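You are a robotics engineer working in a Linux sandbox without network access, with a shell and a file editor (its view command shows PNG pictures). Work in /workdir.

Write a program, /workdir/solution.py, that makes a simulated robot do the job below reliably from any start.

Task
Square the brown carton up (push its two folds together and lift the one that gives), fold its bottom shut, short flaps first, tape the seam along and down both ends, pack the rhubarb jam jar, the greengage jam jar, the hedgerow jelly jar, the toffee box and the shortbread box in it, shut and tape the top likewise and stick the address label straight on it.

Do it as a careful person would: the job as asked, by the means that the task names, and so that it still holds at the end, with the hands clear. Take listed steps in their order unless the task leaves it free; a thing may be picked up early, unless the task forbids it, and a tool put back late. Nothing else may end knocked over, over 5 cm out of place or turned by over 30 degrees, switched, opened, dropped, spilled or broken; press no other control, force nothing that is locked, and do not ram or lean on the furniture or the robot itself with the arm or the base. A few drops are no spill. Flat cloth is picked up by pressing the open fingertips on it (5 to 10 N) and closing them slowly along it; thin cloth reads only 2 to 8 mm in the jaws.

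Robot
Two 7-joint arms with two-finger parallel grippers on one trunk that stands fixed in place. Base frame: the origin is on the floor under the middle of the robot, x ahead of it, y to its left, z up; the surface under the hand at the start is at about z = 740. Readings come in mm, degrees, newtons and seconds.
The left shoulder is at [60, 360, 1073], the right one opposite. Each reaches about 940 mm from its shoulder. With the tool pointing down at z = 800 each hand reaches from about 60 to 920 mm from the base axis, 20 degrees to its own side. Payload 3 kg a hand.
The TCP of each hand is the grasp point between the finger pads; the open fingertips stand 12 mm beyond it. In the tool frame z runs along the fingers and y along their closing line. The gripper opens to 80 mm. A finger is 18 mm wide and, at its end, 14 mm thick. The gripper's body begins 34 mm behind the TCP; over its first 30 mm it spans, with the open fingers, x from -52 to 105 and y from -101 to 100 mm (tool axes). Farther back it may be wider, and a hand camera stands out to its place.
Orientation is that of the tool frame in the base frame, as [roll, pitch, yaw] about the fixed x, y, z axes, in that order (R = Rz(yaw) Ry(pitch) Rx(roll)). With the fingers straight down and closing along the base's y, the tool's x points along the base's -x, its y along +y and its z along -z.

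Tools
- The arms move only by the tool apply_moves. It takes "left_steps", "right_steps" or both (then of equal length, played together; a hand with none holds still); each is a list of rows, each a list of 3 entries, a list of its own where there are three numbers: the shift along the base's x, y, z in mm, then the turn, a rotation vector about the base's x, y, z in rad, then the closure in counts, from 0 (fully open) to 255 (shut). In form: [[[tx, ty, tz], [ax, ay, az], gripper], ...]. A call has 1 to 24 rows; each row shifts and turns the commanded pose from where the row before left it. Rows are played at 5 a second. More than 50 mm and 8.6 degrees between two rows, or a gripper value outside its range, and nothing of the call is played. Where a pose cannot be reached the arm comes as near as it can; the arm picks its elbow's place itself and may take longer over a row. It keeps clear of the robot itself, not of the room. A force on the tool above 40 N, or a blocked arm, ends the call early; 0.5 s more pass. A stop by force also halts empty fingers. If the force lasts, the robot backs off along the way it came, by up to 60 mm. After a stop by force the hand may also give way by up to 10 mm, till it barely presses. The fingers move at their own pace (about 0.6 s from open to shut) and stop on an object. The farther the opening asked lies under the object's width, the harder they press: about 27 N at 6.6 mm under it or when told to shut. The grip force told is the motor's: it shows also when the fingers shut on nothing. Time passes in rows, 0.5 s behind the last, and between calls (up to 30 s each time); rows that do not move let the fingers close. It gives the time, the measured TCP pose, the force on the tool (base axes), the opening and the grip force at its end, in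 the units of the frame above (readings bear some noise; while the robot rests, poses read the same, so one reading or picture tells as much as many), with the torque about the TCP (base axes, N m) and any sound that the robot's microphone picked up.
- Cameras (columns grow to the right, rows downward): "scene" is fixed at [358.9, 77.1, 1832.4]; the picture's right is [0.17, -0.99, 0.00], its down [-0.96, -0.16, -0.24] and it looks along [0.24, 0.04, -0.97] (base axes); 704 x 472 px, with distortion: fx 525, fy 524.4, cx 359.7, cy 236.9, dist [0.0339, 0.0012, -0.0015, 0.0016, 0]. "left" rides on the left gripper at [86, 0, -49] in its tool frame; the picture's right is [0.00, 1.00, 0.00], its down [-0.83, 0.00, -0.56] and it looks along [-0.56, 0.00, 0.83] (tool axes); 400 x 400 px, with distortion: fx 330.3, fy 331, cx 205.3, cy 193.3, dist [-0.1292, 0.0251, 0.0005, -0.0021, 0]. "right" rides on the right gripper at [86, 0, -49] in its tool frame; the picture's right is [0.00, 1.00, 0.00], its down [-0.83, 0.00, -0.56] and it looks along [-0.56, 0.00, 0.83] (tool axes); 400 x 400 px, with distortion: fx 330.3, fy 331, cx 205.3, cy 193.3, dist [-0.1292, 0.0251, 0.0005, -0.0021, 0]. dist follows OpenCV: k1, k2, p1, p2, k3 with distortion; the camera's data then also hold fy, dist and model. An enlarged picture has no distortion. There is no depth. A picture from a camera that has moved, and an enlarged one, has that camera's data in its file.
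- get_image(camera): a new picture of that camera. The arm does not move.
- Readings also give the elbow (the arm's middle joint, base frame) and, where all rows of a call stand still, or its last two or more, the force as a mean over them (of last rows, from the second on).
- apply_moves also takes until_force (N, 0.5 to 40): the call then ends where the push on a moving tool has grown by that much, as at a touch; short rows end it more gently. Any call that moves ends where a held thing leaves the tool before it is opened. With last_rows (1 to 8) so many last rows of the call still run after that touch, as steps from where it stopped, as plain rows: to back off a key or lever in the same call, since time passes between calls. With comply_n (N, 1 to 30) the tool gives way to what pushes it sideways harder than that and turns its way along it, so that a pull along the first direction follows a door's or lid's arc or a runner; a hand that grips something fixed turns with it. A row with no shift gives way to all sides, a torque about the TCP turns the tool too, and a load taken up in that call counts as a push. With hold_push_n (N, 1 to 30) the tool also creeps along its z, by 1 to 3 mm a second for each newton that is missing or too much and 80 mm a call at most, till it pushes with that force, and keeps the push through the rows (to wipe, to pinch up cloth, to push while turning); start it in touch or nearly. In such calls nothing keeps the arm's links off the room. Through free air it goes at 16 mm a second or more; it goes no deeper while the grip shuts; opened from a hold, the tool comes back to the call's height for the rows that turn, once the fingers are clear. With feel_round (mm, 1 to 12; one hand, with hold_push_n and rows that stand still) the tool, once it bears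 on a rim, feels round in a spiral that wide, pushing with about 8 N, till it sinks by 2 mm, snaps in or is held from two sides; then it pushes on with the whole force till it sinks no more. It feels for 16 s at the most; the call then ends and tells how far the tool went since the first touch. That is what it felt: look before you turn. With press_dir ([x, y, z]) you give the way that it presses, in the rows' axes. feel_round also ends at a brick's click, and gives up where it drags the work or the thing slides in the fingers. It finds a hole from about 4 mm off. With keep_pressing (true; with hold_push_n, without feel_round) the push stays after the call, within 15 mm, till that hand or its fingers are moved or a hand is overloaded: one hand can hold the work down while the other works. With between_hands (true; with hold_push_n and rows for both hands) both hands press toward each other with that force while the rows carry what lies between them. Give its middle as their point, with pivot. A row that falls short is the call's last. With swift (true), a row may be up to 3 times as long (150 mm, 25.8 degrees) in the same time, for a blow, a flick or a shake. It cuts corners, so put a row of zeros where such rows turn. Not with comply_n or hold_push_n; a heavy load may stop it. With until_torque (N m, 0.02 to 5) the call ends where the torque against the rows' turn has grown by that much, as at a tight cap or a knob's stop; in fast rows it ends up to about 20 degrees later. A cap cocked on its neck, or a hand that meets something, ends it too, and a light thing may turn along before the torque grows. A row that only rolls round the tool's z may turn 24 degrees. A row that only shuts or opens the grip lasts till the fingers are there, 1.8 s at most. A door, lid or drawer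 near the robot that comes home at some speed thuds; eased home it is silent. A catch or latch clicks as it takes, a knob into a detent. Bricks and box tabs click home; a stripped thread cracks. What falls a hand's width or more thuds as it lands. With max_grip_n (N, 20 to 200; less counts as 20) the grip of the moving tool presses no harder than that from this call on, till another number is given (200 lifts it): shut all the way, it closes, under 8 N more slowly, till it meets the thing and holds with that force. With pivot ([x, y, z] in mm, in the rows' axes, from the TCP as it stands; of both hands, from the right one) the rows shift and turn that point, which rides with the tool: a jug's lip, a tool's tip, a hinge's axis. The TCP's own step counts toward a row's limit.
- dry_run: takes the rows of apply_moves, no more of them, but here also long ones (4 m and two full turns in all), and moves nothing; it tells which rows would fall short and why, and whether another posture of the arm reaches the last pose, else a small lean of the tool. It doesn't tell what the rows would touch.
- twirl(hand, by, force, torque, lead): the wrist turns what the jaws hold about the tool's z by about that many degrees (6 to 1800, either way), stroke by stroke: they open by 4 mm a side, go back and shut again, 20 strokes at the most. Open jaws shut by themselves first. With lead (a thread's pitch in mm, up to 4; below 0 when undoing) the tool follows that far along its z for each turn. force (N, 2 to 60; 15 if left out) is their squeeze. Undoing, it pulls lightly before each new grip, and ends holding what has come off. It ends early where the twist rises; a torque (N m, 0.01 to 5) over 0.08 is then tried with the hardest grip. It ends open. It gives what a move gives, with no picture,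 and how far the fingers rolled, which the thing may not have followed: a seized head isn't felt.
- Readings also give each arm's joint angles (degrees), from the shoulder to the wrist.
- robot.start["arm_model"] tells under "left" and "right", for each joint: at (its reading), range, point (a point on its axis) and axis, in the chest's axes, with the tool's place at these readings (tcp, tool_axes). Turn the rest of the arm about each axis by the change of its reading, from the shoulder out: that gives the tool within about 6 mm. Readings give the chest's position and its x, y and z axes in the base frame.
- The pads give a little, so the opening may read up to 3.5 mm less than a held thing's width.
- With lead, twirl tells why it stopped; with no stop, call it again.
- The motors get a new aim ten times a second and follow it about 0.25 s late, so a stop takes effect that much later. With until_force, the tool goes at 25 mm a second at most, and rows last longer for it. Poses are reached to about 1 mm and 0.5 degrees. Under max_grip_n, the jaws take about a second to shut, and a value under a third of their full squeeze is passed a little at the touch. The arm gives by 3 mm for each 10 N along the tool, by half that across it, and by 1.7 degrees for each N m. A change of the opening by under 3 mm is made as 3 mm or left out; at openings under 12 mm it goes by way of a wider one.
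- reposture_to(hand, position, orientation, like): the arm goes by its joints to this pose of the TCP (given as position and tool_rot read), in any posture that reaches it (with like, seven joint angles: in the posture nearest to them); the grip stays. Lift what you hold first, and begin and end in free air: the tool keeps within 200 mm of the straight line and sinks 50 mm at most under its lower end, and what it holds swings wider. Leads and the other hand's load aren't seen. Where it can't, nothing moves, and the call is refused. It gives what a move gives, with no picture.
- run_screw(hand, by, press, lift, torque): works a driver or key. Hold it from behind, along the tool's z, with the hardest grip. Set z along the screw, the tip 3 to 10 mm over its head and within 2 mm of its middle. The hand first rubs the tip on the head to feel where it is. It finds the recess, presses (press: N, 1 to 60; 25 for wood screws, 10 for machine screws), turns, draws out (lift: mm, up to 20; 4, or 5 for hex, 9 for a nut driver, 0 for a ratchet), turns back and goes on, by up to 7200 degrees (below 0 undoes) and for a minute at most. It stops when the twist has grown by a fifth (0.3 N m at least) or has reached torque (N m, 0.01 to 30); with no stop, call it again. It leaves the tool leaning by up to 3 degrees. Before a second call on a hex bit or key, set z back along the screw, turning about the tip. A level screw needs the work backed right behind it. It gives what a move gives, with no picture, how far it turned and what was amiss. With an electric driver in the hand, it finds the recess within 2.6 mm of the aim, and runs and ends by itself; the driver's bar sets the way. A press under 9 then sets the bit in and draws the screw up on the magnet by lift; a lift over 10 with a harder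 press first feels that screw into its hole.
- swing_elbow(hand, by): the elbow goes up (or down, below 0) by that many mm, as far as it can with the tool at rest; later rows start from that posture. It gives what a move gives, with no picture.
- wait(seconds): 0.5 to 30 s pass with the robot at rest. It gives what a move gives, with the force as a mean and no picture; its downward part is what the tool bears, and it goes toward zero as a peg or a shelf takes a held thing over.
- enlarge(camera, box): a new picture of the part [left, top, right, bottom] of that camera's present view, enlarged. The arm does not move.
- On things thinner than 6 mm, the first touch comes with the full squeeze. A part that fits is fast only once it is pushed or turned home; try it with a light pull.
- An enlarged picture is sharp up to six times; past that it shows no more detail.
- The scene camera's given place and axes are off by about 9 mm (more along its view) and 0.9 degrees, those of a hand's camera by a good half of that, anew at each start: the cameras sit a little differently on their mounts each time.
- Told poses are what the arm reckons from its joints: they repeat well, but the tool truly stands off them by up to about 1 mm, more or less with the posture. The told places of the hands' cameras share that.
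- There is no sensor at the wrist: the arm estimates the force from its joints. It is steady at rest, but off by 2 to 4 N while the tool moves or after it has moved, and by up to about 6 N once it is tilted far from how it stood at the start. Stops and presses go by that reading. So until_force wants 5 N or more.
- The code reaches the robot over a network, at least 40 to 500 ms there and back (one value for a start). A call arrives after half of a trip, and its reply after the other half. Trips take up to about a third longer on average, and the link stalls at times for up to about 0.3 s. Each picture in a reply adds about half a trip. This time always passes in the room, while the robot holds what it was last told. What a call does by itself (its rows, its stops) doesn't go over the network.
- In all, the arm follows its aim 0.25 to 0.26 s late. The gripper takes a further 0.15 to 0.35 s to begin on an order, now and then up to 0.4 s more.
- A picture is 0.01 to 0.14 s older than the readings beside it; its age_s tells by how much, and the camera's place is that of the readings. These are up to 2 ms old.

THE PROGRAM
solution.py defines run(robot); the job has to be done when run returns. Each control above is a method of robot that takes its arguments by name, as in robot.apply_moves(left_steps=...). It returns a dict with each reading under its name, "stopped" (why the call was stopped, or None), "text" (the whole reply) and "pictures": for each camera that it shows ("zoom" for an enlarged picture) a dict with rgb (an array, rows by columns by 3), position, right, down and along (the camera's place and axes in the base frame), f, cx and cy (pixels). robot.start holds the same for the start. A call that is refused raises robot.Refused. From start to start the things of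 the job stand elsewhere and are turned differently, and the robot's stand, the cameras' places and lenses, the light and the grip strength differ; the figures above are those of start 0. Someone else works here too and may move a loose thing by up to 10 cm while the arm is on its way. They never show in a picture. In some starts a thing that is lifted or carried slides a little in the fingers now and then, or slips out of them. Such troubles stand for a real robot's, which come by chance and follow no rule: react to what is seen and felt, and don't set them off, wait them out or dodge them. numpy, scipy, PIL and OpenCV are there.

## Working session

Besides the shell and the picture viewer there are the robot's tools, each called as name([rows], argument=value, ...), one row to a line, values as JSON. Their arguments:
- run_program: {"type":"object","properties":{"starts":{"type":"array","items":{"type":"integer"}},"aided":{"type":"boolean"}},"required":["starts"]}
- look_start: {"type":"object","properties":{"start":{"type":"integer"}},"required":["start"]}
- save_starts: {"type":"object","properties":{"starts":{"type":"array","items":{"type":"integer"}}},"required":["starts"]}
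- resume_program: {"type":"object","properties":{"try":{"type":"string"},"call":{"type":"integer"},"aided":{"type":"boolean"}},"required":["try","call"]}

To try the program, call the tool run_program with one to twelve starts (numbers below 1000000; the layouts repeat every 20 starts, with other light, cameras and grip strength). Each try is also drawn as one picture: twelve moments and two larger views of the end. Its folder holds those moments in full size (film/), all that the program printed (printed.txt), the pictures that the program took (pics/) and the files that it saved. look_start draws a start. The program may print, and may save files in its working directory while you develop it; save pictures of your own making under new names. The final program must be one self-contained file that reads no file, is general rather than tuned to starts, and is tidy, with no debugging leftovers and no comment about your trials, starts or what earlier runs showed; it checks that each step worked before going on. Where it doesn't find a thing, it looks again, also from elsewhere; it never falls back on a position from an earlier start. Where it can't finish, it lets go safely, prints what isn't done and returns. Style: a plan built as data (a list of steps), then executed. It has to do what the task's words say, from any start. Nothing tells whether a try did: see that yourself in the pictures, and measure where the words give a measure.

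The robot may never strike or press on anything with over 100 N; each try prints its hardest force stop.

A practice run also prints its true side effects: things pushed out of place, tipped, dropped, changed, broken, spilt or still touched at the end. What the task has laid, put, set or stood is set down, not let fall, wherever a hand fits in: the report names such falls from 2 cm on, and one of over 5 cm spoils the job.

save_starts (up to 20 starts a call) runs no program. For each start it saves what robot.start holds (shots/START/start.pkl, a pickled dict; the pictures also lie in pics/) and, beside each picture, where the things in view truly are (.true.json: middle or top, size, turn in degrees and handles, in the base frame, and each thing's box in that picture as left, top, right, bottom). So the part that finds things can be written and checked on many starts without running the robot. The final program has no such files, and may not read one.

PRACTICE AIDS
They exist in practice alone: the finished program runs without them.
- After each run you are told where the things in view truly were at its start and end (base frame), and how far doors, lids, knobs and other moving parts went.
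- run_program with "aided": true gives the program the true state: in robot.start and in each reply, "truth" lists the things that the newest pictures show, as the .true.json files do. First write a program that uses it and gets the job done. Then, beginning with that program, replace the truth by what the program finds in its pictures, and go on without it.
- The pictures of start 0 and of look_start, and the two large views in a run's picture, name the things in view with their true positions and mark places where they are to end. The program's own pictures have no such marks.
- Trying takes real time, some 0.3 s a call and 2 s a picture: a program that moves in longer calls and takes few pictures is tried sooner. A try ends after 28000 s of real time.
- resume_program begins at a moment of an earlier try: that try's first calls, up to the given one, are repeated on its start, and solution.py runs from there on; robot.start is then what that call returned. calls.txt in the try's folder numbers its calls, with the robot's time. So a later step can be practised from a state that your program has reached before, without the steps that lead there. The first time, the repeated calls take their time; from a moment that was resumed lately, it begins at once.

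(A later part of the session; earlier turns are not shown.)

```bash
cd /workdir; ls; wc -l src/*; ls runs | tail -12
```

```text
data
dev
pics
runs
shots
solution.py
src
start0
tools
view
   90 src/10_head.py
  107 src/20_things.py
  226 src/30_vision.py
  178 src/40_arms.py
  142 src/50_find.py
  221 src/55_goods.py
  311 src/60_carton.py
  235 src/70_tape.py
   81 src/80_plan.py
   93 src/9_dev.py
 1684 total
063_start48
063_start57
063_start59
064_start45
065_start45
066_start45
067_start45
068_start0
069_start42
069_start49
069_start53
069_start57
```

```bash
cd /workdir; cat src/10_head.py src/20_things.py src/30_vision.py
```

```text
"""Make up a flat carton, pack five goods in it, tape it shut and label it.

All things are found with the two hand cameras, which are first calibrated on the
outline of the flat carton. Lengths are in mm, angles in degrees, forces in N.
Heights count from the table top, and a *place* is (x, y, yaw) on the table.
"""
import contextlib
import itertools
from collections import namedtuple

import cv2
import numpy as np
from scipy.optimize import least_squares
from scipy.spatial import cKDTree
from scipy.spatial.transform import Rotation

# ------------------------------------------------------------------ geometry

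X, Y, Z = np.eye(3)
TABLE = 740.0 * Z                           # the table top over the floor
HANDS = ("left", "right")
SIDE = {"left": 1, "right": -1}


class Trouble(Exception):
    """A step did not work."""


def unit(v):
    return np.asarray(v, float) / np.linalg.norm(v)


def turn(axis, degrees):
    return Rotation.from_rotvec(unit(axis) * np.radians(degrees)).as_matrix()


def sin(degrees):
    return np.sin(np.radians(degrees))


def cos(degrees):
    return np.cos(np.radians(degrees))


def wrap(angle, period=360):
    return (angle + period / 2) % period - period / 2


def frame(z, x=None, y=None):
    """Tool axes from the fingers' direction and a hint for one other axis."""
    z = unit(z)
    y = unit(np.cross(z, x)) if y is None else unit(y - z * np.dot(y, z))
    return np.column_stack([np.cross(y, z), y, z])


def down(yaw=0.0):
    """Fingers straight down; at yaw 0 they close along y and the camera faces outward."""
    return turn(Z, yaw) @ frame(-Z, x=-X)


def world(place, points):
    """Points given in the frame of a place, in the base frame."""
    return np.asarray(points, float) @ turn(Z, place[2]).T + [place[0], place[1], 0]


def local(place, points):
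    return (np.asarray(points, float) - [place[0], place[1], 0]) @ turn(Z, place[2])


def lattice(*axes):
    """All combinations of the given coordinates, one per row."""
    grids = np.meshgrid(*axes, indexing="ij")
    return np.column_stack([g.ravel() for g in grids]).astype(float)


def span(low, high, step):
    return np.linspace(low, high, int(round(abs(high - low) / step)) + 1)


def ring(radius, heights, centre=(0, 0), count=24):
    angles, z = lattice(np.arange(count) * 360 / count, heights).T
    return np.column_stack([centre[0] + radius * cos(angles), centre[1] + radius * sin(angles), z])


def border(half_x, half_y, height, step=15):
    """Points round a level rectangle."""
    return np.vstack([lattice(span(-half_x, half_x, step), [-half_y, half_y], [height]),
                      lattice([-half_x, half_x], span(-half_y, half_y, step), [height])])


# ------------------------------------------------------------------ the things

# The carton: half sizes to the middle of the walls and to their outsides.
CARD, FLAP, WALL = 3.5, 80.0, 101.0
HALF_L, HALF_W = 117.0, 81.7
OUTER_L, OUTER_W = 118.5, 83.5
TUBE = 131.0                                # half length of the open tube
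BOTTOM_UP, UPRIGHT = 182.0, 103.0           # height of the long flaps' hinges in either stance
SHORT_DROP = 4.0                            # the short flaps' hinges lie this much lower
FEEDER = 75.0                               # height of the label's feeder

# colour: what it looks like; solids: convex parts as corner lists, for any extra parameters;
# rim: outline edges count from this height up; on, off: points that show the colour or not.
Shape = namedtuple("Shape", "colour solids rim on off yaws")


def flat_carton():
    """The flat carton round its middle; the long wall of the lower layer is on the left."""
    solids = [lattice([-TUBE, TUBE], [-31.5, 191.5], [0, 3.5]),
              lattice([-TUBE, TUBE], [-191, 31.5], [9, 12.5]),
              lattice([-127.5, 127.5], [38.5, 191.5], [6.5, 10]),
              lattice([-127.5, 127.5], [-191, -38.5], [2.5, 6]),
              lattice([-50, 50], [-195, 195], [3, 10])]
    on = np.vstack([border(120, 185, 10, 30), border(60, 100, 10, 60)])
    return Shape("card", lambda: solids, 0, on, border(142, 206, 10, 30), span(-90, 85, 5))


def lying_tube():
    """The opened carton on its long wall; the parameter is the angle of the short walls."""
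    def solids(angle=87.0):
        y, z = -2 * HALF_W * cos(angle), 2 * HALF_W * sin(angle) + CARD / 2
        sides = [np.vstack([lattice([-127, 127], [s * 115.5, s * OUTER_L], [6]),
                            lattice([-127, 127], [y + s * 115.5, y + s * OUTER_L], [z - 4])]) for s in (1, -1)]
        return [lattice([-TUBE, TUBE], [-112.5, 112.5], [0, CARD]),
                lattice([-TUBE, TUBE], [y - 112.5, y + 112.5], [z - CARD / 2, z + CARD / 2])] + sides
    on = np.vstack([border(120, 104, 165, 30) - 8 * Y, border(120, 104, 3, 30)])
    return Shape("card", solids, 0, on, border(160, 145, 165, 30), span(-30, 30, 5))


def standing_carton(hinge, angles):
    """The carton with its upper flaps (far, near, left, right) folded inward by these angles."""
    def solids(*flaps):
        parts = [lattice([-OUTER_L, OUTER_L], [-OUTER_W, OUTER_W], [3, hinge - 2])]
        hinges = [(X, HALF_L, 77.5, hinge - SHORT_DROP), (-X, HALF_L, 77.5, hinge - SHORT_DROP),
                  (Y, HALF_W, 112.5, hinge), (-Y, HALF_W, 112.5, hinge)]
        for (out, half, width, height), angle in zip(hinges, flaps or angles):
            axes = np.array([Z * cos(angle) - out * sin(angle), np.cross(Z, out), out * cos(angle) + Z * sin(angle)])
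            parts.append(lattice([0, FLAP], [-width, width], [-CARD / 2, CARD / 2]) @ axes + out * half + Z * height)
        return parts
    on = np.vstack([border(110, 75, 8, 30), border(110, 75, hinge - 5, 30)]
                   + [0.85 * part + 0.15 * part.mean(0) for part in solids()[1:]])
    return Shape("card", solids, 0, on, border(220, 190, hinge, 40), span(-30, 30, 5))


def jar():
    on = np.vstack([ring(19, [62], count=12), ring(9, [62], count=4)])
    return Shape("gold", lambda: [ring(22.7, [52, 62])], 61, on, ring(32, [62], count=16), [0])


def packet(colour, half, height):
    solid = lattice([-half, half], [-20, 20], [0, height])
    on = lattice(span(5 - half, half - 5, 10), [-14, -6, 6, 14], [height])
    return Shape(colour, lambda: [solid], height - 1, on, border(half + 7, 27, height), span(-90, 80, 10))


def tape_gun():
    """The gun on its side: x runs along the handle to the nose, the roll lies toward +y."""
    solids = [lattice([-152, -21], [-26.5, -5.5], [12, 46]), ring(38, [54, 55], (38.5, 11))]
    on = np.vstack([lattice(span(-145, -30, 8), [-16], [46]), ring(28, [55], (38.5, 11), 16)])
    off = np.vstack([lattice(span(-145, -30, 16), [-40, 8], [46]), ring(47, [55], (38.5, 11), 16)])
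    return Shape("red", lambda: solids, 0, on, off, span(-180, 174, 6))


def address_label(height):
    solid = lattice([-57, 57], [-38, 38], [height])
    return Shape("white", lambda: [solid], 0, border(53, 34, height, 8), border(62, 43, height, 8), span(-24, 24, 3))


def label_feeder():
    """The feeder, known by the dark top that shows round the label; the origin is the label's middle."""
    on = np.vstack([lattice(span(-20, 75, 12), [-50, 50], [FEEDER]), lattice([66, 78], span(-48, 48, 12), [FEEDER])])
    off = np.vstack([lattice(span(-50, 50, 12), [-33, 0, 33], [FEEDER]), lattice([98], span(-60, 60, 15), [FEEDER])])
    return Shape("dark", None, 0, on, off, span(-30, 30, 6))


def leaflet():
    """The leaning leaflet, known by its drawings; the origin is the middle of its front edge."""
    def sheet(points):
        return np.array([[up * cos(63), across, up * sin(63)] for across, up in points])
    drawings = [(y + dy, 48 + up) for y in (102, -103) for dy, up in ((-28, 0), (28, 0), (0, 24))]
    drawings += [(y + dy, 140) for y in (150, 50, -50) for dy in (-18, 18)]
    drawings += [(y, 228) for y in (150, 50, -50, -150)]
    paper = [(y, 45) for y in (-190, -170, -35, 0, 35, 170, 190)] + [(y, 140) for y in (-180, -150, -120)]
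    paper += [(y, up) for y in (-100, 0, 100) for up in (0, 98, 185)]
    return Shape("ink", None, 0, sheet(drawings), sheet(paper), span(-24, 24, 3))


# tint: the colour of a jar's jam; half: half length; width: what the fingers span; slot: its place in
# the carton; offset: how far off its middle a box is taken, so that the finger goes between two jars.
Good = namedtuple("Good", "name shape tint height half width slot offset")
GOODS = [Good("rhubarb jam jar", jar(), (0.36, -0.04), 62, 25, 50, (-66, 24), 0),
         Good("greengage jam jar", jar(), (-0.05, 0.30), 62, 25, 50, (66, 24), 0),
         Good("hedgerow jelly jar", jar(), (0.06, -0.03), 62, 25, 50, (0, 24), 0),
         Good("toffee box", packet("blue", 30, 60), None, 60, 30, 40, (-40, -28), 7),
         Good("shortbread box", packet("yellow", 40, 55), None, 55, 40, 40, (40, -28), 7)]


# ------------------------------------------------------------------ vision

# Ranges of log(red / green) and log(green / blue) after white balance, and the mix of the
# channels that drops at the thing's outline.
COLOURS = {"card": ((0.10, 0.29), (0.09, 0.44), (1, 0, -1)),
           "ink": ((0.07, 0.80), (0.07, 1.00), (1, 0, -1)),
           "gold": ((0.00, 0.19), (0.30, 0.72), (0.4, 0.6, -1)),
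           "yellow": ((0.08, 0.30), (0.66, 1.60), (0.4, 0.6, -1)),
           "blue": ((-0.70, -0.14), (-0.80, -0.26), (-1, 0, 1)),
           "red": ((0.33, 1.60), (-0.20, 0.20), (1, -1.8, 0.8)),
           "dark": ((-0.18, 0.01), (-0.22, -0.04), None),
           "white": ((-0.07, 0.07), (-0.09, 0.10), (0.3, 0.4, 0.3))}
CANVAS, MIDDLE = 440, 220.0


def white_balance(rgb):
    """Channel gains that make the table top, the largest bright and even patch, grey."""
    image = cv2.GaussianBlur(rgb.astype(np.float32), (0, 0), 1.5)
    level, kernel = image.min(2), np.ones((9, 9))
    even = cv2.morphologyEx(level, cv2.MORPH_GRADIENT, kernel) < 0.1 * level
    bright = even & (level > np.percentile(level, 70))
    unclipped = bright & (image.max(2) < 245)
    grey = np.median(image[unclipped if unclipped.sum() > 2000 else bright], axis=0)
    return grey.mean() / grey


class View:
    """A hand camera's picture, freed of distortion, and where it was taken from."""

    def __init__(self, hand, picture, tool, opening, gains, mount_error):
        self.hand, self.focal, self.mount_error = hand, picture["f"], mount_error
        self.origin = picture["position"] - TABLE
        self.axes = np.column_stack([picture["right"], picture["down"], picture["along"]])
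        lens = np.array([[picture["f"], 0, picture["cx"]], [0, picture["fy"], picture["cy"]], [0, 0, 1]])
        ideal = np.array([[self.focal, 0, MIDDLE], [0, self.focal, MIDDLE], [0, 0, 1]])
        u, v = cv2.initUndistortRectifyMap(lens, np.array(picture["dist"], float), None, ideal,
                                           (CANVAS, CANVAS), cv2.CV_32FC1)
        raw = cv2.remap(picture["rgb"].astype(np.float32), u, v, cv2.INTER_LINEAR, borderMode=cv2.BORDER_REPLICATE)
        self.glare = raw.max(2) > 247
        self.image = cv2.GaussianBlur(raw * np.float32(gains), (0, 0), 0.6)
        self.level = self.image.mean(2) / np.percentile(self.image.mean(2), 85)
        rows, columns = picture["rgb"].shape[:2]
        self.clear = np.float32((u > 1) & (v > 1) & (u < columns - 2) & (v < rows - 2))
        self.clear[[0, -1]] = self.clear[:, [0, -1]] = 0
        for side in (1, -1):
            finger = np.vstack([lattice([-13, 13], [opening / 2 - 3, opening / 2 + 19], [15]),
                                lattice([-15, 15], [opening / 2 - 3, opening / 2 + 31], [-22, -34])])
            corners = self.project(finger * [1, side, 1] @ tool[1].T + tool[0])
            cv2.fillConvexPoly(self.clear, cv2.convexHull(np.int32(corners)), 0)
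        self.masks = {}

    def project(self, points, error=None):
        error = self.mount_error[self.hand] if error is None else error
        seen = ((points - self.origin) @ self.axes - error[:3]) @ Rotation.from_rotvec(error[3:], True).as_matrix()
        return MIDDLE + self.focal * seen[..., :2] / np.maximum(seen[..., 2:], 1)

    def mask(self, colour):
        if colour not in self.masks:
            logs = np.log(cv2.GaussianBlur(self.image, (0, 0), 0.6) + 4)
            (a0, a1), (b0, b1), _ = COLOURS[colour]
            a, b = logs[..., 0] - logs[..., 1], logs[..., 1] - logs[..., 2]
            mask = (a > a0) & (a < a1) & (b > b0) & (b < b1)
            if colour == "gold":
                mask |= self.gleam(mask | (self.glare & (b > 0.1)))
            if colour == "white":
                mask = mask & (self.level > 0.5) | self.glare
            if colour == "dark":
                mask &= self.level < 0.62
            self.masks[colour] = np.float32(mask)
        return self.masks[colour]

    def gleam(self, gold):
        """Glare on the lids: small overexposed patches that are mostly ringed with gold."""
        count, labels = cv2.connectedComponents(np.uint8(self.glare))
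        rims = cv2.dilate(np.float32(labels), np.ones((5, 5))).astype(int) * ~self.glare
        ringed = np.bincount(rims[gold], minlength=count) > 0.4 * np.bincount(rims.ravel(), minlength=count)
        ringed[0] = False
        return cv2.morphologyEx(np.uint8(ringed[labels] | gold), cv2.MORPH_CLOSE, np.ones((3, 3))) > 0


def pick(image, pixels):
    """Values of an image at the nearest pixels; those outside read as its edge."""
    index = np.clip(np.rint(pixels).astype(int), 0, CANVAS - 1)
    return image[index[..., 1], index[..., 0]]


def share(views, colour, points):
    """The part of the points (last axis but one) that shows the colour, and the part in sight."""
    hits = seen = 0
    for view in views:
        pixels = view.project(points)
        clear = pick(view.clear, pixels)
        hits, seen = hits + clear * pick(view.mask(colour), pixels), seen + clear
    in_sight = (seen > 0).sum(-1)
    return (hits / np.maximum(seen, 1)).sum(-1) / np.maximum(in_sight, 0.7 * points.shape[-2]), in_sight / points.shape[-2]


def search(views, shape, spots, yaws=None):
    """The place, out of these spots and yaws, where the shape matches best, and its score."""
    best = (-np.inf, None)
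    shifts = np.column_stack([spots, np.zeros(len(spots))])[:, None]
    for yaw in shape.yaws if yaws is None else yaws:
        on = share(views, shape.colour, world((0, 0, yaw), shape.on) + shifts)[0]
        likely = np.argsort(-on)[:200]
        score = on[likely] - 0.6 * share(views, shape.colour, world((0, 0, yaw), shape.off) + shifts[likely])[0]
        if score.max() > best[0]:
            best = (score.max(), np.append(spots[likely[score.argmax()]], yaw))
    return best[1], best[0]


def around(centre, reach, step):
    return lattice(span(-reach, reach, step), span(-reach, reach, step)) + np.asarray(centre)[:2]


def silhouette(view, solids, error=None):
    cover = np.zeros((CANVAS, CANVAS), np.uint8)
    for solid in solids:
        pixels = np.clip(view.project(solid, error), -3000, 3000)
        cv2.fillConvexPoly(cover, cv2.convexHull(np.int32(np.rint(pixels * 16))), 1, shift=4)
    return cover


def coverage(views, colour, solids):
    """The pixels of the colour that the solids cover, less the other ones; deep shadow does not count."""
    return sum((silhouette(view, solids) * view.clear * (view.level > 0.25) * (2 * view.mask(colour) - 1)).sum()
               for view in views)


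def outline(view, solids, lowest, error):
    """Points on the outline of the solids, as mixes of two corners, with outward image normals."""
    corners, first, found = np.vstack(solids), 0, []
    for solid in solids:
        own = np.clip(view.project(solid, error), -3000, 3000)
        hull = cv2.convexHull(np.float32(own), returnPoints=False).ravel()
        for i, j in zip(hull, np.roll(hull, 1)):
            edge = own[j] - own[i]
            length = np.linalg.norm(edge)
            if min(solid[i, 2], solid[j, 2]) >= lowest and length > 1:
                normal = np.array([edge[1], -edge[0]]) / length
                normal *= np.sign(normal @ (own[i] - own.mean(0)))
                count = max(1, int(length / 5))
                found += [(first + i, first + j, (k + 0.5) / count, *normal) for k in range(count)]
        first += len(solid)
    found = np.array(found).reshape(-1, 5)
    mix = np.zeros((len(found), len(corners)))
    for column, weight in ((0, 1 - found[:, 2]), (1, found[:, 2])):
        mix[np.arange(len(found)), found[:, column].astype(int)] = weight
    normals, spots = found[:, 3:], view.project(mix @ corners, error)
    keep = (pick(silhouette(view, solids, error), spots + 2.5 * normals) == 0) & (pick(view.clear, spots) > 0)
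    return mix[keep], spots[keep], normals[keep]


def edge_offsets(view, colour, spots, normals, reach):
    """How far along each normal the colour ends (NaN where it does not), in pixels."""
    steps = np.arange(-reach - 3, reach + 3.25, 0.5)
    probes = np.float32(spots[:, None] + steps[:, None] * normals[:, None])

    def profile(image):
        return cv2.remap(image, probes[..., 0], probes[..., 1], cv2.INTER_LINEAR)

    signal = profile(view.image @ np.float32(COLOURS[colour][2]))
    mask, clear = profile(view.mask(colour)), profile(view.clear)
    drop = signal[:, 4:-8] - signal[:, 8:-4]
    valid = (mask[:, :-12] > 0.5) & (clear[:, :-12] * clear[:, 12:] > 0.99) & (drop > 5)
    if colour != "white":
        valid &= mask[:, 12:] < 0.5
    offsets = steps[6:-6]
    peak = (drop * valid * (1 - 0.5 * (offsets / reach) ** 2)).argmax(1)
    near = np.abs(offsets - offsets[peak][:, None]) <= 1.5
    weight = near * np.maximum(drop - 0.5 * drop[np.arange(len(peak)), peak][:, None], 0)
    return np.where(valid.any(1), (weight * offsets).sum(1) / (weight.sum(1) + 1e-9), np.nan)


def fit(views, shape, guess, spread, reaches=(10, 5, 2.5), calibrate=False):
    """Lay the shape's outline on the edges in the pictures.

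    The parameters are a place and what else the shape takes; with calibrate, the cameras'
    mounting errors follow. Returns them and, for each view, the matched part of the outline.
    """
    size = len(guess)
    prior, spread = np.array(guess, float), np.array(spread, float)
    if calibrate:
        prior, spread = np.r_[prior, np.zeros(12)], np.r_[spread, np.tile([4, 4, 4, 0.5, 0.5, 0.5], 2)]

    def solids(values):
        return [world(values, solid) for solid in shape.solids(*values[3:size])]

    def error(view, values):
        return values[size:].reshape(2, 6)[HANDS.index(view.hand)] if calibrate else None

    def misses(values, matches):
        corners = np.vstack(solids(values))
        return [((view.project(mix @ corners, error(view, values)) - edges) * normals).sum(1)
                for view, mix, edges, normals, _ in matches]

    values = prior.copy()
    for reach in reaches:
        matches = []
        for view in views:
            mix, spots, normals = outline(view, solids(values), shape.rim, error(view, values))
            offsets = edge_offsets(view, shape.colour, spots, normals, reach) if len(spots) else np.zeros(0)
            hit = ~np.isnan(offsets)
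            matches.append((view, mix[hit], (spots + offsets[:, None] * normals)[hit], normals[hit], len(spots)))
        scale = reach / 5
        values = least_squares(lambda v: np.concatenate(misses(v, matches) + [0.3 * (v - prior) / spread]),
                               values, bounds=(prior - 3 * spread, prior + 3 * spread), x_scale=spread,
                               loss="cauchy", f_scale=scale, max_nfev=25).x
    return values, np.array([(np.abs(miss) < 1.5).sum() / max(match[4], 8)
                             for miss, match in zip(misses(values, matches), matches)])


def table_edges(views):
    """The x of the table's front edge and the y of its left edge: where the pale top meets the floor."""
    xs, ys = span(160, 760, 4), span(-320, 720, 4)
    pale = 0
    for view in views:
        top = cv2.morphologyEx(view.mask("white"), cv2.MORPH_OPEN, np.ones((7, 7)))
        pale = np.maximum(pale, pick(top * view.clear, view.project(lattice(xs, ys, [0]))))
    pale = pale.reshape(len(xs), len(ys))
    rows = np.flatnonzero(np.convolve(pale.mean(1) > 0.15, np.ones(8), "valid") == 8)
    if not len(rows):
        return None
    columns = np.flatnonzero(np.convolve(pale[rows[0]:].mean(0) > 0.3, np.ones(4), "valid") == 4)
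    return (xs[rows[0]], ys[columns[-1] + 3]) if len(columns) else None
```

```bash
cd /workdir; cat src/40_arms.py src/50_find.py
```

```text
# ------------------------------------------------------------------ the arms

Pose = namedtuple("Pose", "p R opening")
SHUT, OPEN = 0, 80
CAMERA, CAMERA_SLOPE = np.array([86.0, 0, -49]), 34.1


class Slipped(Trouble):
    """The held thing has left the fingers."""


class Touched(Trouble):
    """A guarded move has met something."""


def at(place, pose):
    """A pose given in the frame of a place, in the base frame."""
    return Pose(world(place, pose.p), turn(Z, place[2]) @ pose.R, pose.opening)


def moved(pose, shift):
    return pose._replace(p=pose.p + shift)


def backed(pose, distance):
    return moved(pose, -distance * pose.R[:, 2])


def raised(pose, height):
    return moved(pose, Z * max(height - pose.p[2], 0))


def opened(pose, opening):
    return pose._replace(opening=opening)


def camera_pose(target, azimuth, slope, distance):
    """The hand camera looks at the target toward the azimuth, by the slope off straight down."""
    along = turn(Z, azimuth) @ [sin(slope), 0, -cos(slope)]
    R = turn(Z, azimuth) @ turn(Y, CAMERA_SLOPE - slope) @ down()
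    return Pose(target - distance * along - R @ CAMERA, R, OPEN)


def aside(hand):
    """A pose high over the hand's own side of the table."""
    return Pose(np.array([450.0, SIDE[hand] * 400, 370]), down(-45 * SIDE[hand]), OPEN)


def heading(hand, pose):
    """The yaw of a hand that points roughly down, counted within the range of its wrist."""
    middle = -45 * SIDE[hand]
    return middle + wrap(np.degrees(np.arctan2(-pose.R[1, 0], -pose.R[0, 0])) - middle)


def reachable(hand, pose, spare=3):
    """Whether the arm reaches a pose that points roughly down, with this much to spare."""
    x, y, z = backed(pose, 210).p + TABLE - [60, 360 * SIDE[hand], 1073]
    roll = SIDE[hand] * (heading(hand, pose) - np.degrees(np.arctan2(y, x)))
    return abs(np.hypot(np.hypot(x, y) - 88, z) - 450) < 253 - spare and abs(roll + 45) < 148 - spare


def clearance(pose, points, load=None):
    """The room between the points and a hand that comes in along its fingers, with its load (radius, depth)."""
    x, y, z = ((points - pose.p) @ pose.R).T
    half = pose.opening / 2
    parts = [(-9, 9, half + 17, 12), (-10, 10, half + 22, 4), (-13, 13, half + 27, -9),
             (-28, 28, 101, -34), (-52, 110, 18, -44), (-70, 70, 70, -110)]
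    if load:
        parts.append((-load[0], load[0], load[0], load[1]))
    return min(np.max([low - x, x - high, np.abs(y) - wide, z - front], axis=0).min()
               for low, high, wide, front in parts)


class Arms:
    """Moves the hands through lists of poses and keeps track of what each was last told."""

    def __init__(self, robot):
        self.robot, self.reading, self.sounds = robot, dict(robot.start), []
        self.aim = {hand: self.measured(hand) for hand in HANDS}
        self.gains, self.mount_error = {}, {hand: np.zeros(6) for hand in HANDS}

    def measured(self, hand):
        R = Rotation.from_euler("xyz", self.reading[hand + "_tool_rot"], True).as_matrix()
        return Pose(self.reading[hand + "_position"] - TABLE, R, self.reading[hand + "_grip_width"])

    def force(self, hand):
        return np.array(self.reading[hand + "_ft_force"])

    def call(self, control, **arguments):
        try:
            reply = getattr(self.robot, control)(**arguments)
        except self.robot.Refused as refusal:
            raise Trouble(f"{control} was refused: {refusal}")
        self.reading.update(reply)
        self.sounds += [line for line in reply["text"].splitlines() if line.startswith("heard")]
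        return reply

    def settle(self, hands):
        """Take the measured poses as the commanded ones, as the robot does after a stop."""
        for hand in hands:
            self.aim[hand] = opened(self.measured(hand), self.aim[hand].opening)

    def move(self, place=(0, 0, 0), left=(), right=(), step=40, sweep=7, rest=0, **options):
        """Play both paths, given in the frame of the place, together: step and sweep are per row."""
        paths = {hand: [at(place, pose) for pose in path] for hand, path in zip(HANDS, (left, right)) if path}
        tracks = {hand: [self.aim[hand]] for hand in paths}
        for index in range(max(map(len, paths.values()))):
            legs = {hand: (tracks[hand][-1], path[min(index, len(path) - 1)]) for hand, path in paths.items()}
            turns = {hand: Rotation.from_matrix(b.R @ a.R.T).as_rotvec() for hand, (a, b) in legs.items()}
            count = int(np.ceil(max(max(np.linalg.norm(b.p - a.p) / step, 1e-3,
                                        np.degrees(np.linalg.norm(turns[hand])) / sweep)
                                    for hand, (a, b) in legs.items())))
            for hand, (a, b) in legs.items():
                tracks[hand] += [Pose(a.p + (b.p - a.p) * k, Rotation.from_rotvec(turns[hand] * k).as_matrix() @ a.R,
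                                      b.opening) for k in np.arange(1, count + 1) / count]
        tracks = {hand: track + track[-1:] * rest for hand, track in tracks.items()}
        for first in range(0, max(map(len, tracks.values())) - 1, 24):
            self.play({hand: track[first:first + 25] for hand, track in tracks.items()}, options)

    def play(self, tracks, options):
        rows = {hand + "_steps": [[(b.p - a.p).tolist(), Rotation.from_matrix(b.R @ a.R.T).as_rotvec().tolist(),
                                   int(np.clip(round(255 * (1 - b.opening / OPEN)), 0, 255))]
                                  for a, b in zip(track, track[1:])] for hand, track in tracks.items()}
        reply = self.call("apply_moves", **rows, **options)
        self.aim.update({hand: track[-1] for hand, track in tracks.items()})
        if reply["stopped"]:
            self.settle(HANDS)
            reason = reply["stopped"].split(";")[0]
            raise (Slipped if "left the tool" in reason else Touched if "as was asked" in reason else Trouble)(reason)
        if "out of reach" in reply["text"]:
            self.settle(tracks)
            raise Trouble("a hand fell short of its aim")

    def drive(self, hand, path, place=(0, 0, 0), **options):
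        self.move(place, **{hand: path}, **options)

    def both(self, place, pose_of, values, **options):
        """Move both hands through pose_of(side, value) for each of the values."""
        self.move(place, *([pose_of(SIDE[hand], value) for value in values] for hand in HANDS), **options)

    def grip(self, hand, opening, **options):
        self.drive(hand, [opened(self.aim[hand], opening)], **options)
        return self.measured(hand).opening

    def set_down(self, hand, pose):
        """Lower a held thing to the pose, or till it meets the table if it has slid in the fingers."""
        with contextlib.suppress(Touched):
            self.drive(hand, [opened(pose, SHUT)], until_force=10)

    def route(self, hand, goal, height):
        """A way up to the height, across, turning the way that the wrist can, and down to the goal."""
        a, b = raised(self.aim[hand], height), raised(goal, height)
        half_turn = (heading(hand, b) - heading(hand, a)) / 2
        tilt = Rotation.from_matrix(b.R @ (turn(Z, 2 * half_turn) @ a.R).T).as_rotvec()
        R = turn(Z, -half_turn) @ Rotation.from_rotvec(tilt / 2).as_matrix() @ turn(Z, 2 * half_turn) @ a.R
        return [a, Pose((a.p + b.p) / 2, R, b.opening), b, goal]

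    def travel(self, height, place=(0, 0, 0), **goals):
        self.move(**{hand: self.route(hand, at(place, goal), height) for hand, goal in goals.items()})

    def reposture(self, hand, pose, like=None):
        """Go to a pose in free air with the joints like these, or else with the elbow in its ordinary place."""
        self.call("reposture_to", hand=hand, position=(pose.p + TABLE).tolist(),
                  orientation=Rotation.from_matrix(pose.R).as_euler("xyz", True).tolist(),
                  like=like or [0, 0, 0, 130, 0, 50, float(SIDE[hand] * heading(hand, pose))])
        self.settle([hand])

    def wait(self, seconds):
        self.call("wait", seconds=seconds)

    def look(self, hand):
        picture = self.call("get_image", camera=hand)["pictures"][hand]
        if hand not in self.gains:
            self.gains[hand] = white_balance(picture["rgb"])
        tool = self.measured(hand)
        return View(hand, picture, tool, tool.opening, self.gains[hand], self.mount_error)


# ------------------------------------------------------------------ finding the things

# A thing in a hand: the pose in which it was taken, and the place that is kept for it.
Held = namedtuple("Held", "hand pose place")


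class Job:
    """What is known about the table and the things on it."""

    def __init__(self, robot):
        self.arms = Arms(robot)
        self.views = []                     # the latest pictures of the whole table or of the carton
        self.front = self.left_edge = None
        self.carton = self.gun = self.label = self.leaflet = None
        self.goods = {}                     # name: place, for the goods that are still on the table
        self.squaring_spot = self.taping_spot = None
        self.gun_home = None
        self.anchor = None                  # the pose in which the left hand keeps the flaps shut
        self.held = None


def require(condition, complaint):
    if not condition:
        raise Trouble(complaint)


def apart(a, b):
    return np.linalg.norm(np.asarray(a)[..., :2] - np.asarray(b)[..., :2], axis=-1)


def table_spots(job, right, left, step):
    """Spots on the table, between these distances from its left edge."""
    return lattice(span(job.front + 10, job.front + 560, step), span(job.left_edge - right, job.left_edge - left, step))


def overlook(job, spread):
    """Four pictures from high over the table, with the cameras this far to either side."""
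    views = []
    for slope, x, z in ((13, 360, 660), (30, 440, 590)):
        job.arms.travel(300, **{hand: camera_pose([x, SIDE[hand] * spread, z], 0, slope, 0) for hand in HANDS})
        views += [job.arms.look(hand) for hand in HANDS]
    return views


def survey(job, attempt):
    """Find the table's edges and, roughly, the flat carton."""
    job.views += overlook(job, (250, 320, 200)[attempt])
    edges = table_edges(job.views)
    require(edges, "the table is not in sight")
    job.front, job.left_edge = edges
    job.carton, score = search(job.views, flat_carton(), table_spots(job, 750, 200, 12))
    require(score > 0.6, "the flat carton is not in sight")


def calibrate(job, attempt):
    """Find how the hand cameras sit on their mounts, from several views of the flat carton."""
    arms, views = job.arms, []
    wide = {hand: Pose(np.array([450.0, SIDE[hand] * 450, 410]), down(), OPEN) for hand in HANDS}
    for hand in HANDS:
        arms.reposture(hand, wide[hand])
    for hand in HANDS:
        for azimuth, slope in ((0, 19), (-90, 22), (70, 9)):
            pose = camera_pose(world(job.carton, 5 * Z), SIDE[hand] * (azimuth - 20 * attempt), slope, 380 / cos(slope))
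            arms.travel(330, **{hand: pose})
            views.append(arms.look(hand))
        arms.travel(330, **{hand: wide[hand]})
    guess = search(views, flat_carton(), around(job.carton, 120, 10))[0]
    values, quality = fit(views + job.views, flat_carton(), guess, [30, 30, 10], (16, 10, 5, 2.5, 2.5), calibrate=True)
    job.carton = values[:3]
    require(quality[:len(views)].min() > 0.45, "the carton's outline does not match in all views")
    arms.mount_error.update(zip(HANDS, values[3:].reshape(2, 6)))


def find_things(job, attempt):
    """Find the other things in the survey's pictures and choose where to work on the carton."""
    if attempt:
        job.views += overlook(job, (250, 330, 190)[attempt])

    def find(name, shape, spots):
        place, score = search(job.views, shape, spots)
        require(score > 0.5, f"the {name} is not in sight")
        return place

    job.gun = find("tape gun", tape_gun(), table_spots(job, 950, 550, 10))
    guess = find("label", label_feeder(), table_spots(job, 975, 800, 8))
    job.label = fit(job.views, address_label(FEEDER), guess, [15, 15, 6])[0]
    job.leaflet = find("leaflet", leaflet(), table_spots(job, 750, 200, 8) + [200, 0])
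    spots = table_spots(job, 700, 10, 7)
    for good in GOODS[::-1]:
        job.goods[good.name] = find(good.name, good.shape, spots)
        spots = spots[apart(spots, job.goods[good.name]) > 48]
    y = job.gun[1] + 424
    job.squaring_spot = np.array([np.clip(job.front + 165, 500, 600), y - 80, 0])
    job.taping_spot = np.array([max(np.clip(job.leaflet[0] - 245, 500, 540), job.front + 114),
                                max(min(y + 25, 110), job.gun[1] + 300), 0])


def vantages(hand, target, slope, distance):
    """Reachable camera poses from three sides of the target, the handiest first."""
    poses = [camera_pose(target, SIDE[hand] * azimuth, slope, distance) for azimuth in (-30, -120, 45, -75, -170, 5)]
    return [pose for pose in poses if reachable(hand, pose)][:3]


def pinpoint(job, hand, name, shape, last, free=lambda spots: spots):
    """Find a loose thing near its last place: first from where the hand is, then from higher up."""
    views = []
    for pose in [None] + vantages(hand, world(last, 40 * Z), 25, 430):
        if pose:
            job.arms.travel(280, **{hand: pose})
        views.append(job.arms.look(hand))
        near = np.add(last[2], [yaw for yaw in shape.yaws if abs(yaw) < 15])
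        for spots, yaws in ((around(last, 24, 3), near), (around(last, 220 if pose else 120, 6), shape.yaws)):
            guess, score = search(views[-1:], shape, free(spots), yaws)
            if score > 0.45:
                place, quality = fit(views[-1:], shape, guess, [10, 10, 8 if len(shape.yaws) > 1 else 0.01])
                if quality[0] > 0.45:
                    return place, views[-1]
    raise Trouble(f"the {name} is not to be found")


def locate_carton(job, shape, extras=(), hands=HANDS, proper=lambda: True, complaint="the carton is not as it should be"):
    """Find the carton near its last place, from more sides till it looks proper; returns the shape's extras."""
    arms, job.views = job.arms, []
    target = world(job.carton, Z * np.vstack(shape.solids())[:, 2].max() / 2)
    spread = [15, 15, 6] + [12] * len(extras)
    arms.move(**{hand: [raised(arms.aim[hand], 2 * target[2] + 110)] for hand in hands})
    for azimuth in (65, 105, 35):
        for hand in hands:
            arms.reposture(hand, camera_pose(target, -SIDE[hand] * azimuth, 44, 480))
            arms.grip(hand, OPEN)
            job.views.append(arms.look(hand))
        if len(job.views) > 1:
            guesses = [job.carton, search(job.views, shape, around(job.carton, 112, 8), job.carton[2] + shape.yaws)[0]]
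            values, quality = max((fit(job.views, shape, [*guess, *extras], spread, (16, 10, 5, 2.5))
                                   for guess in guesses), key=lambda result: result[1].mean())
            if quality.mean() > 0.25 + 0.12 * len(hands):
                job.carton = values[:3]
                if proper():
                    return values[3:]
    raise Trouble(complaint)
```

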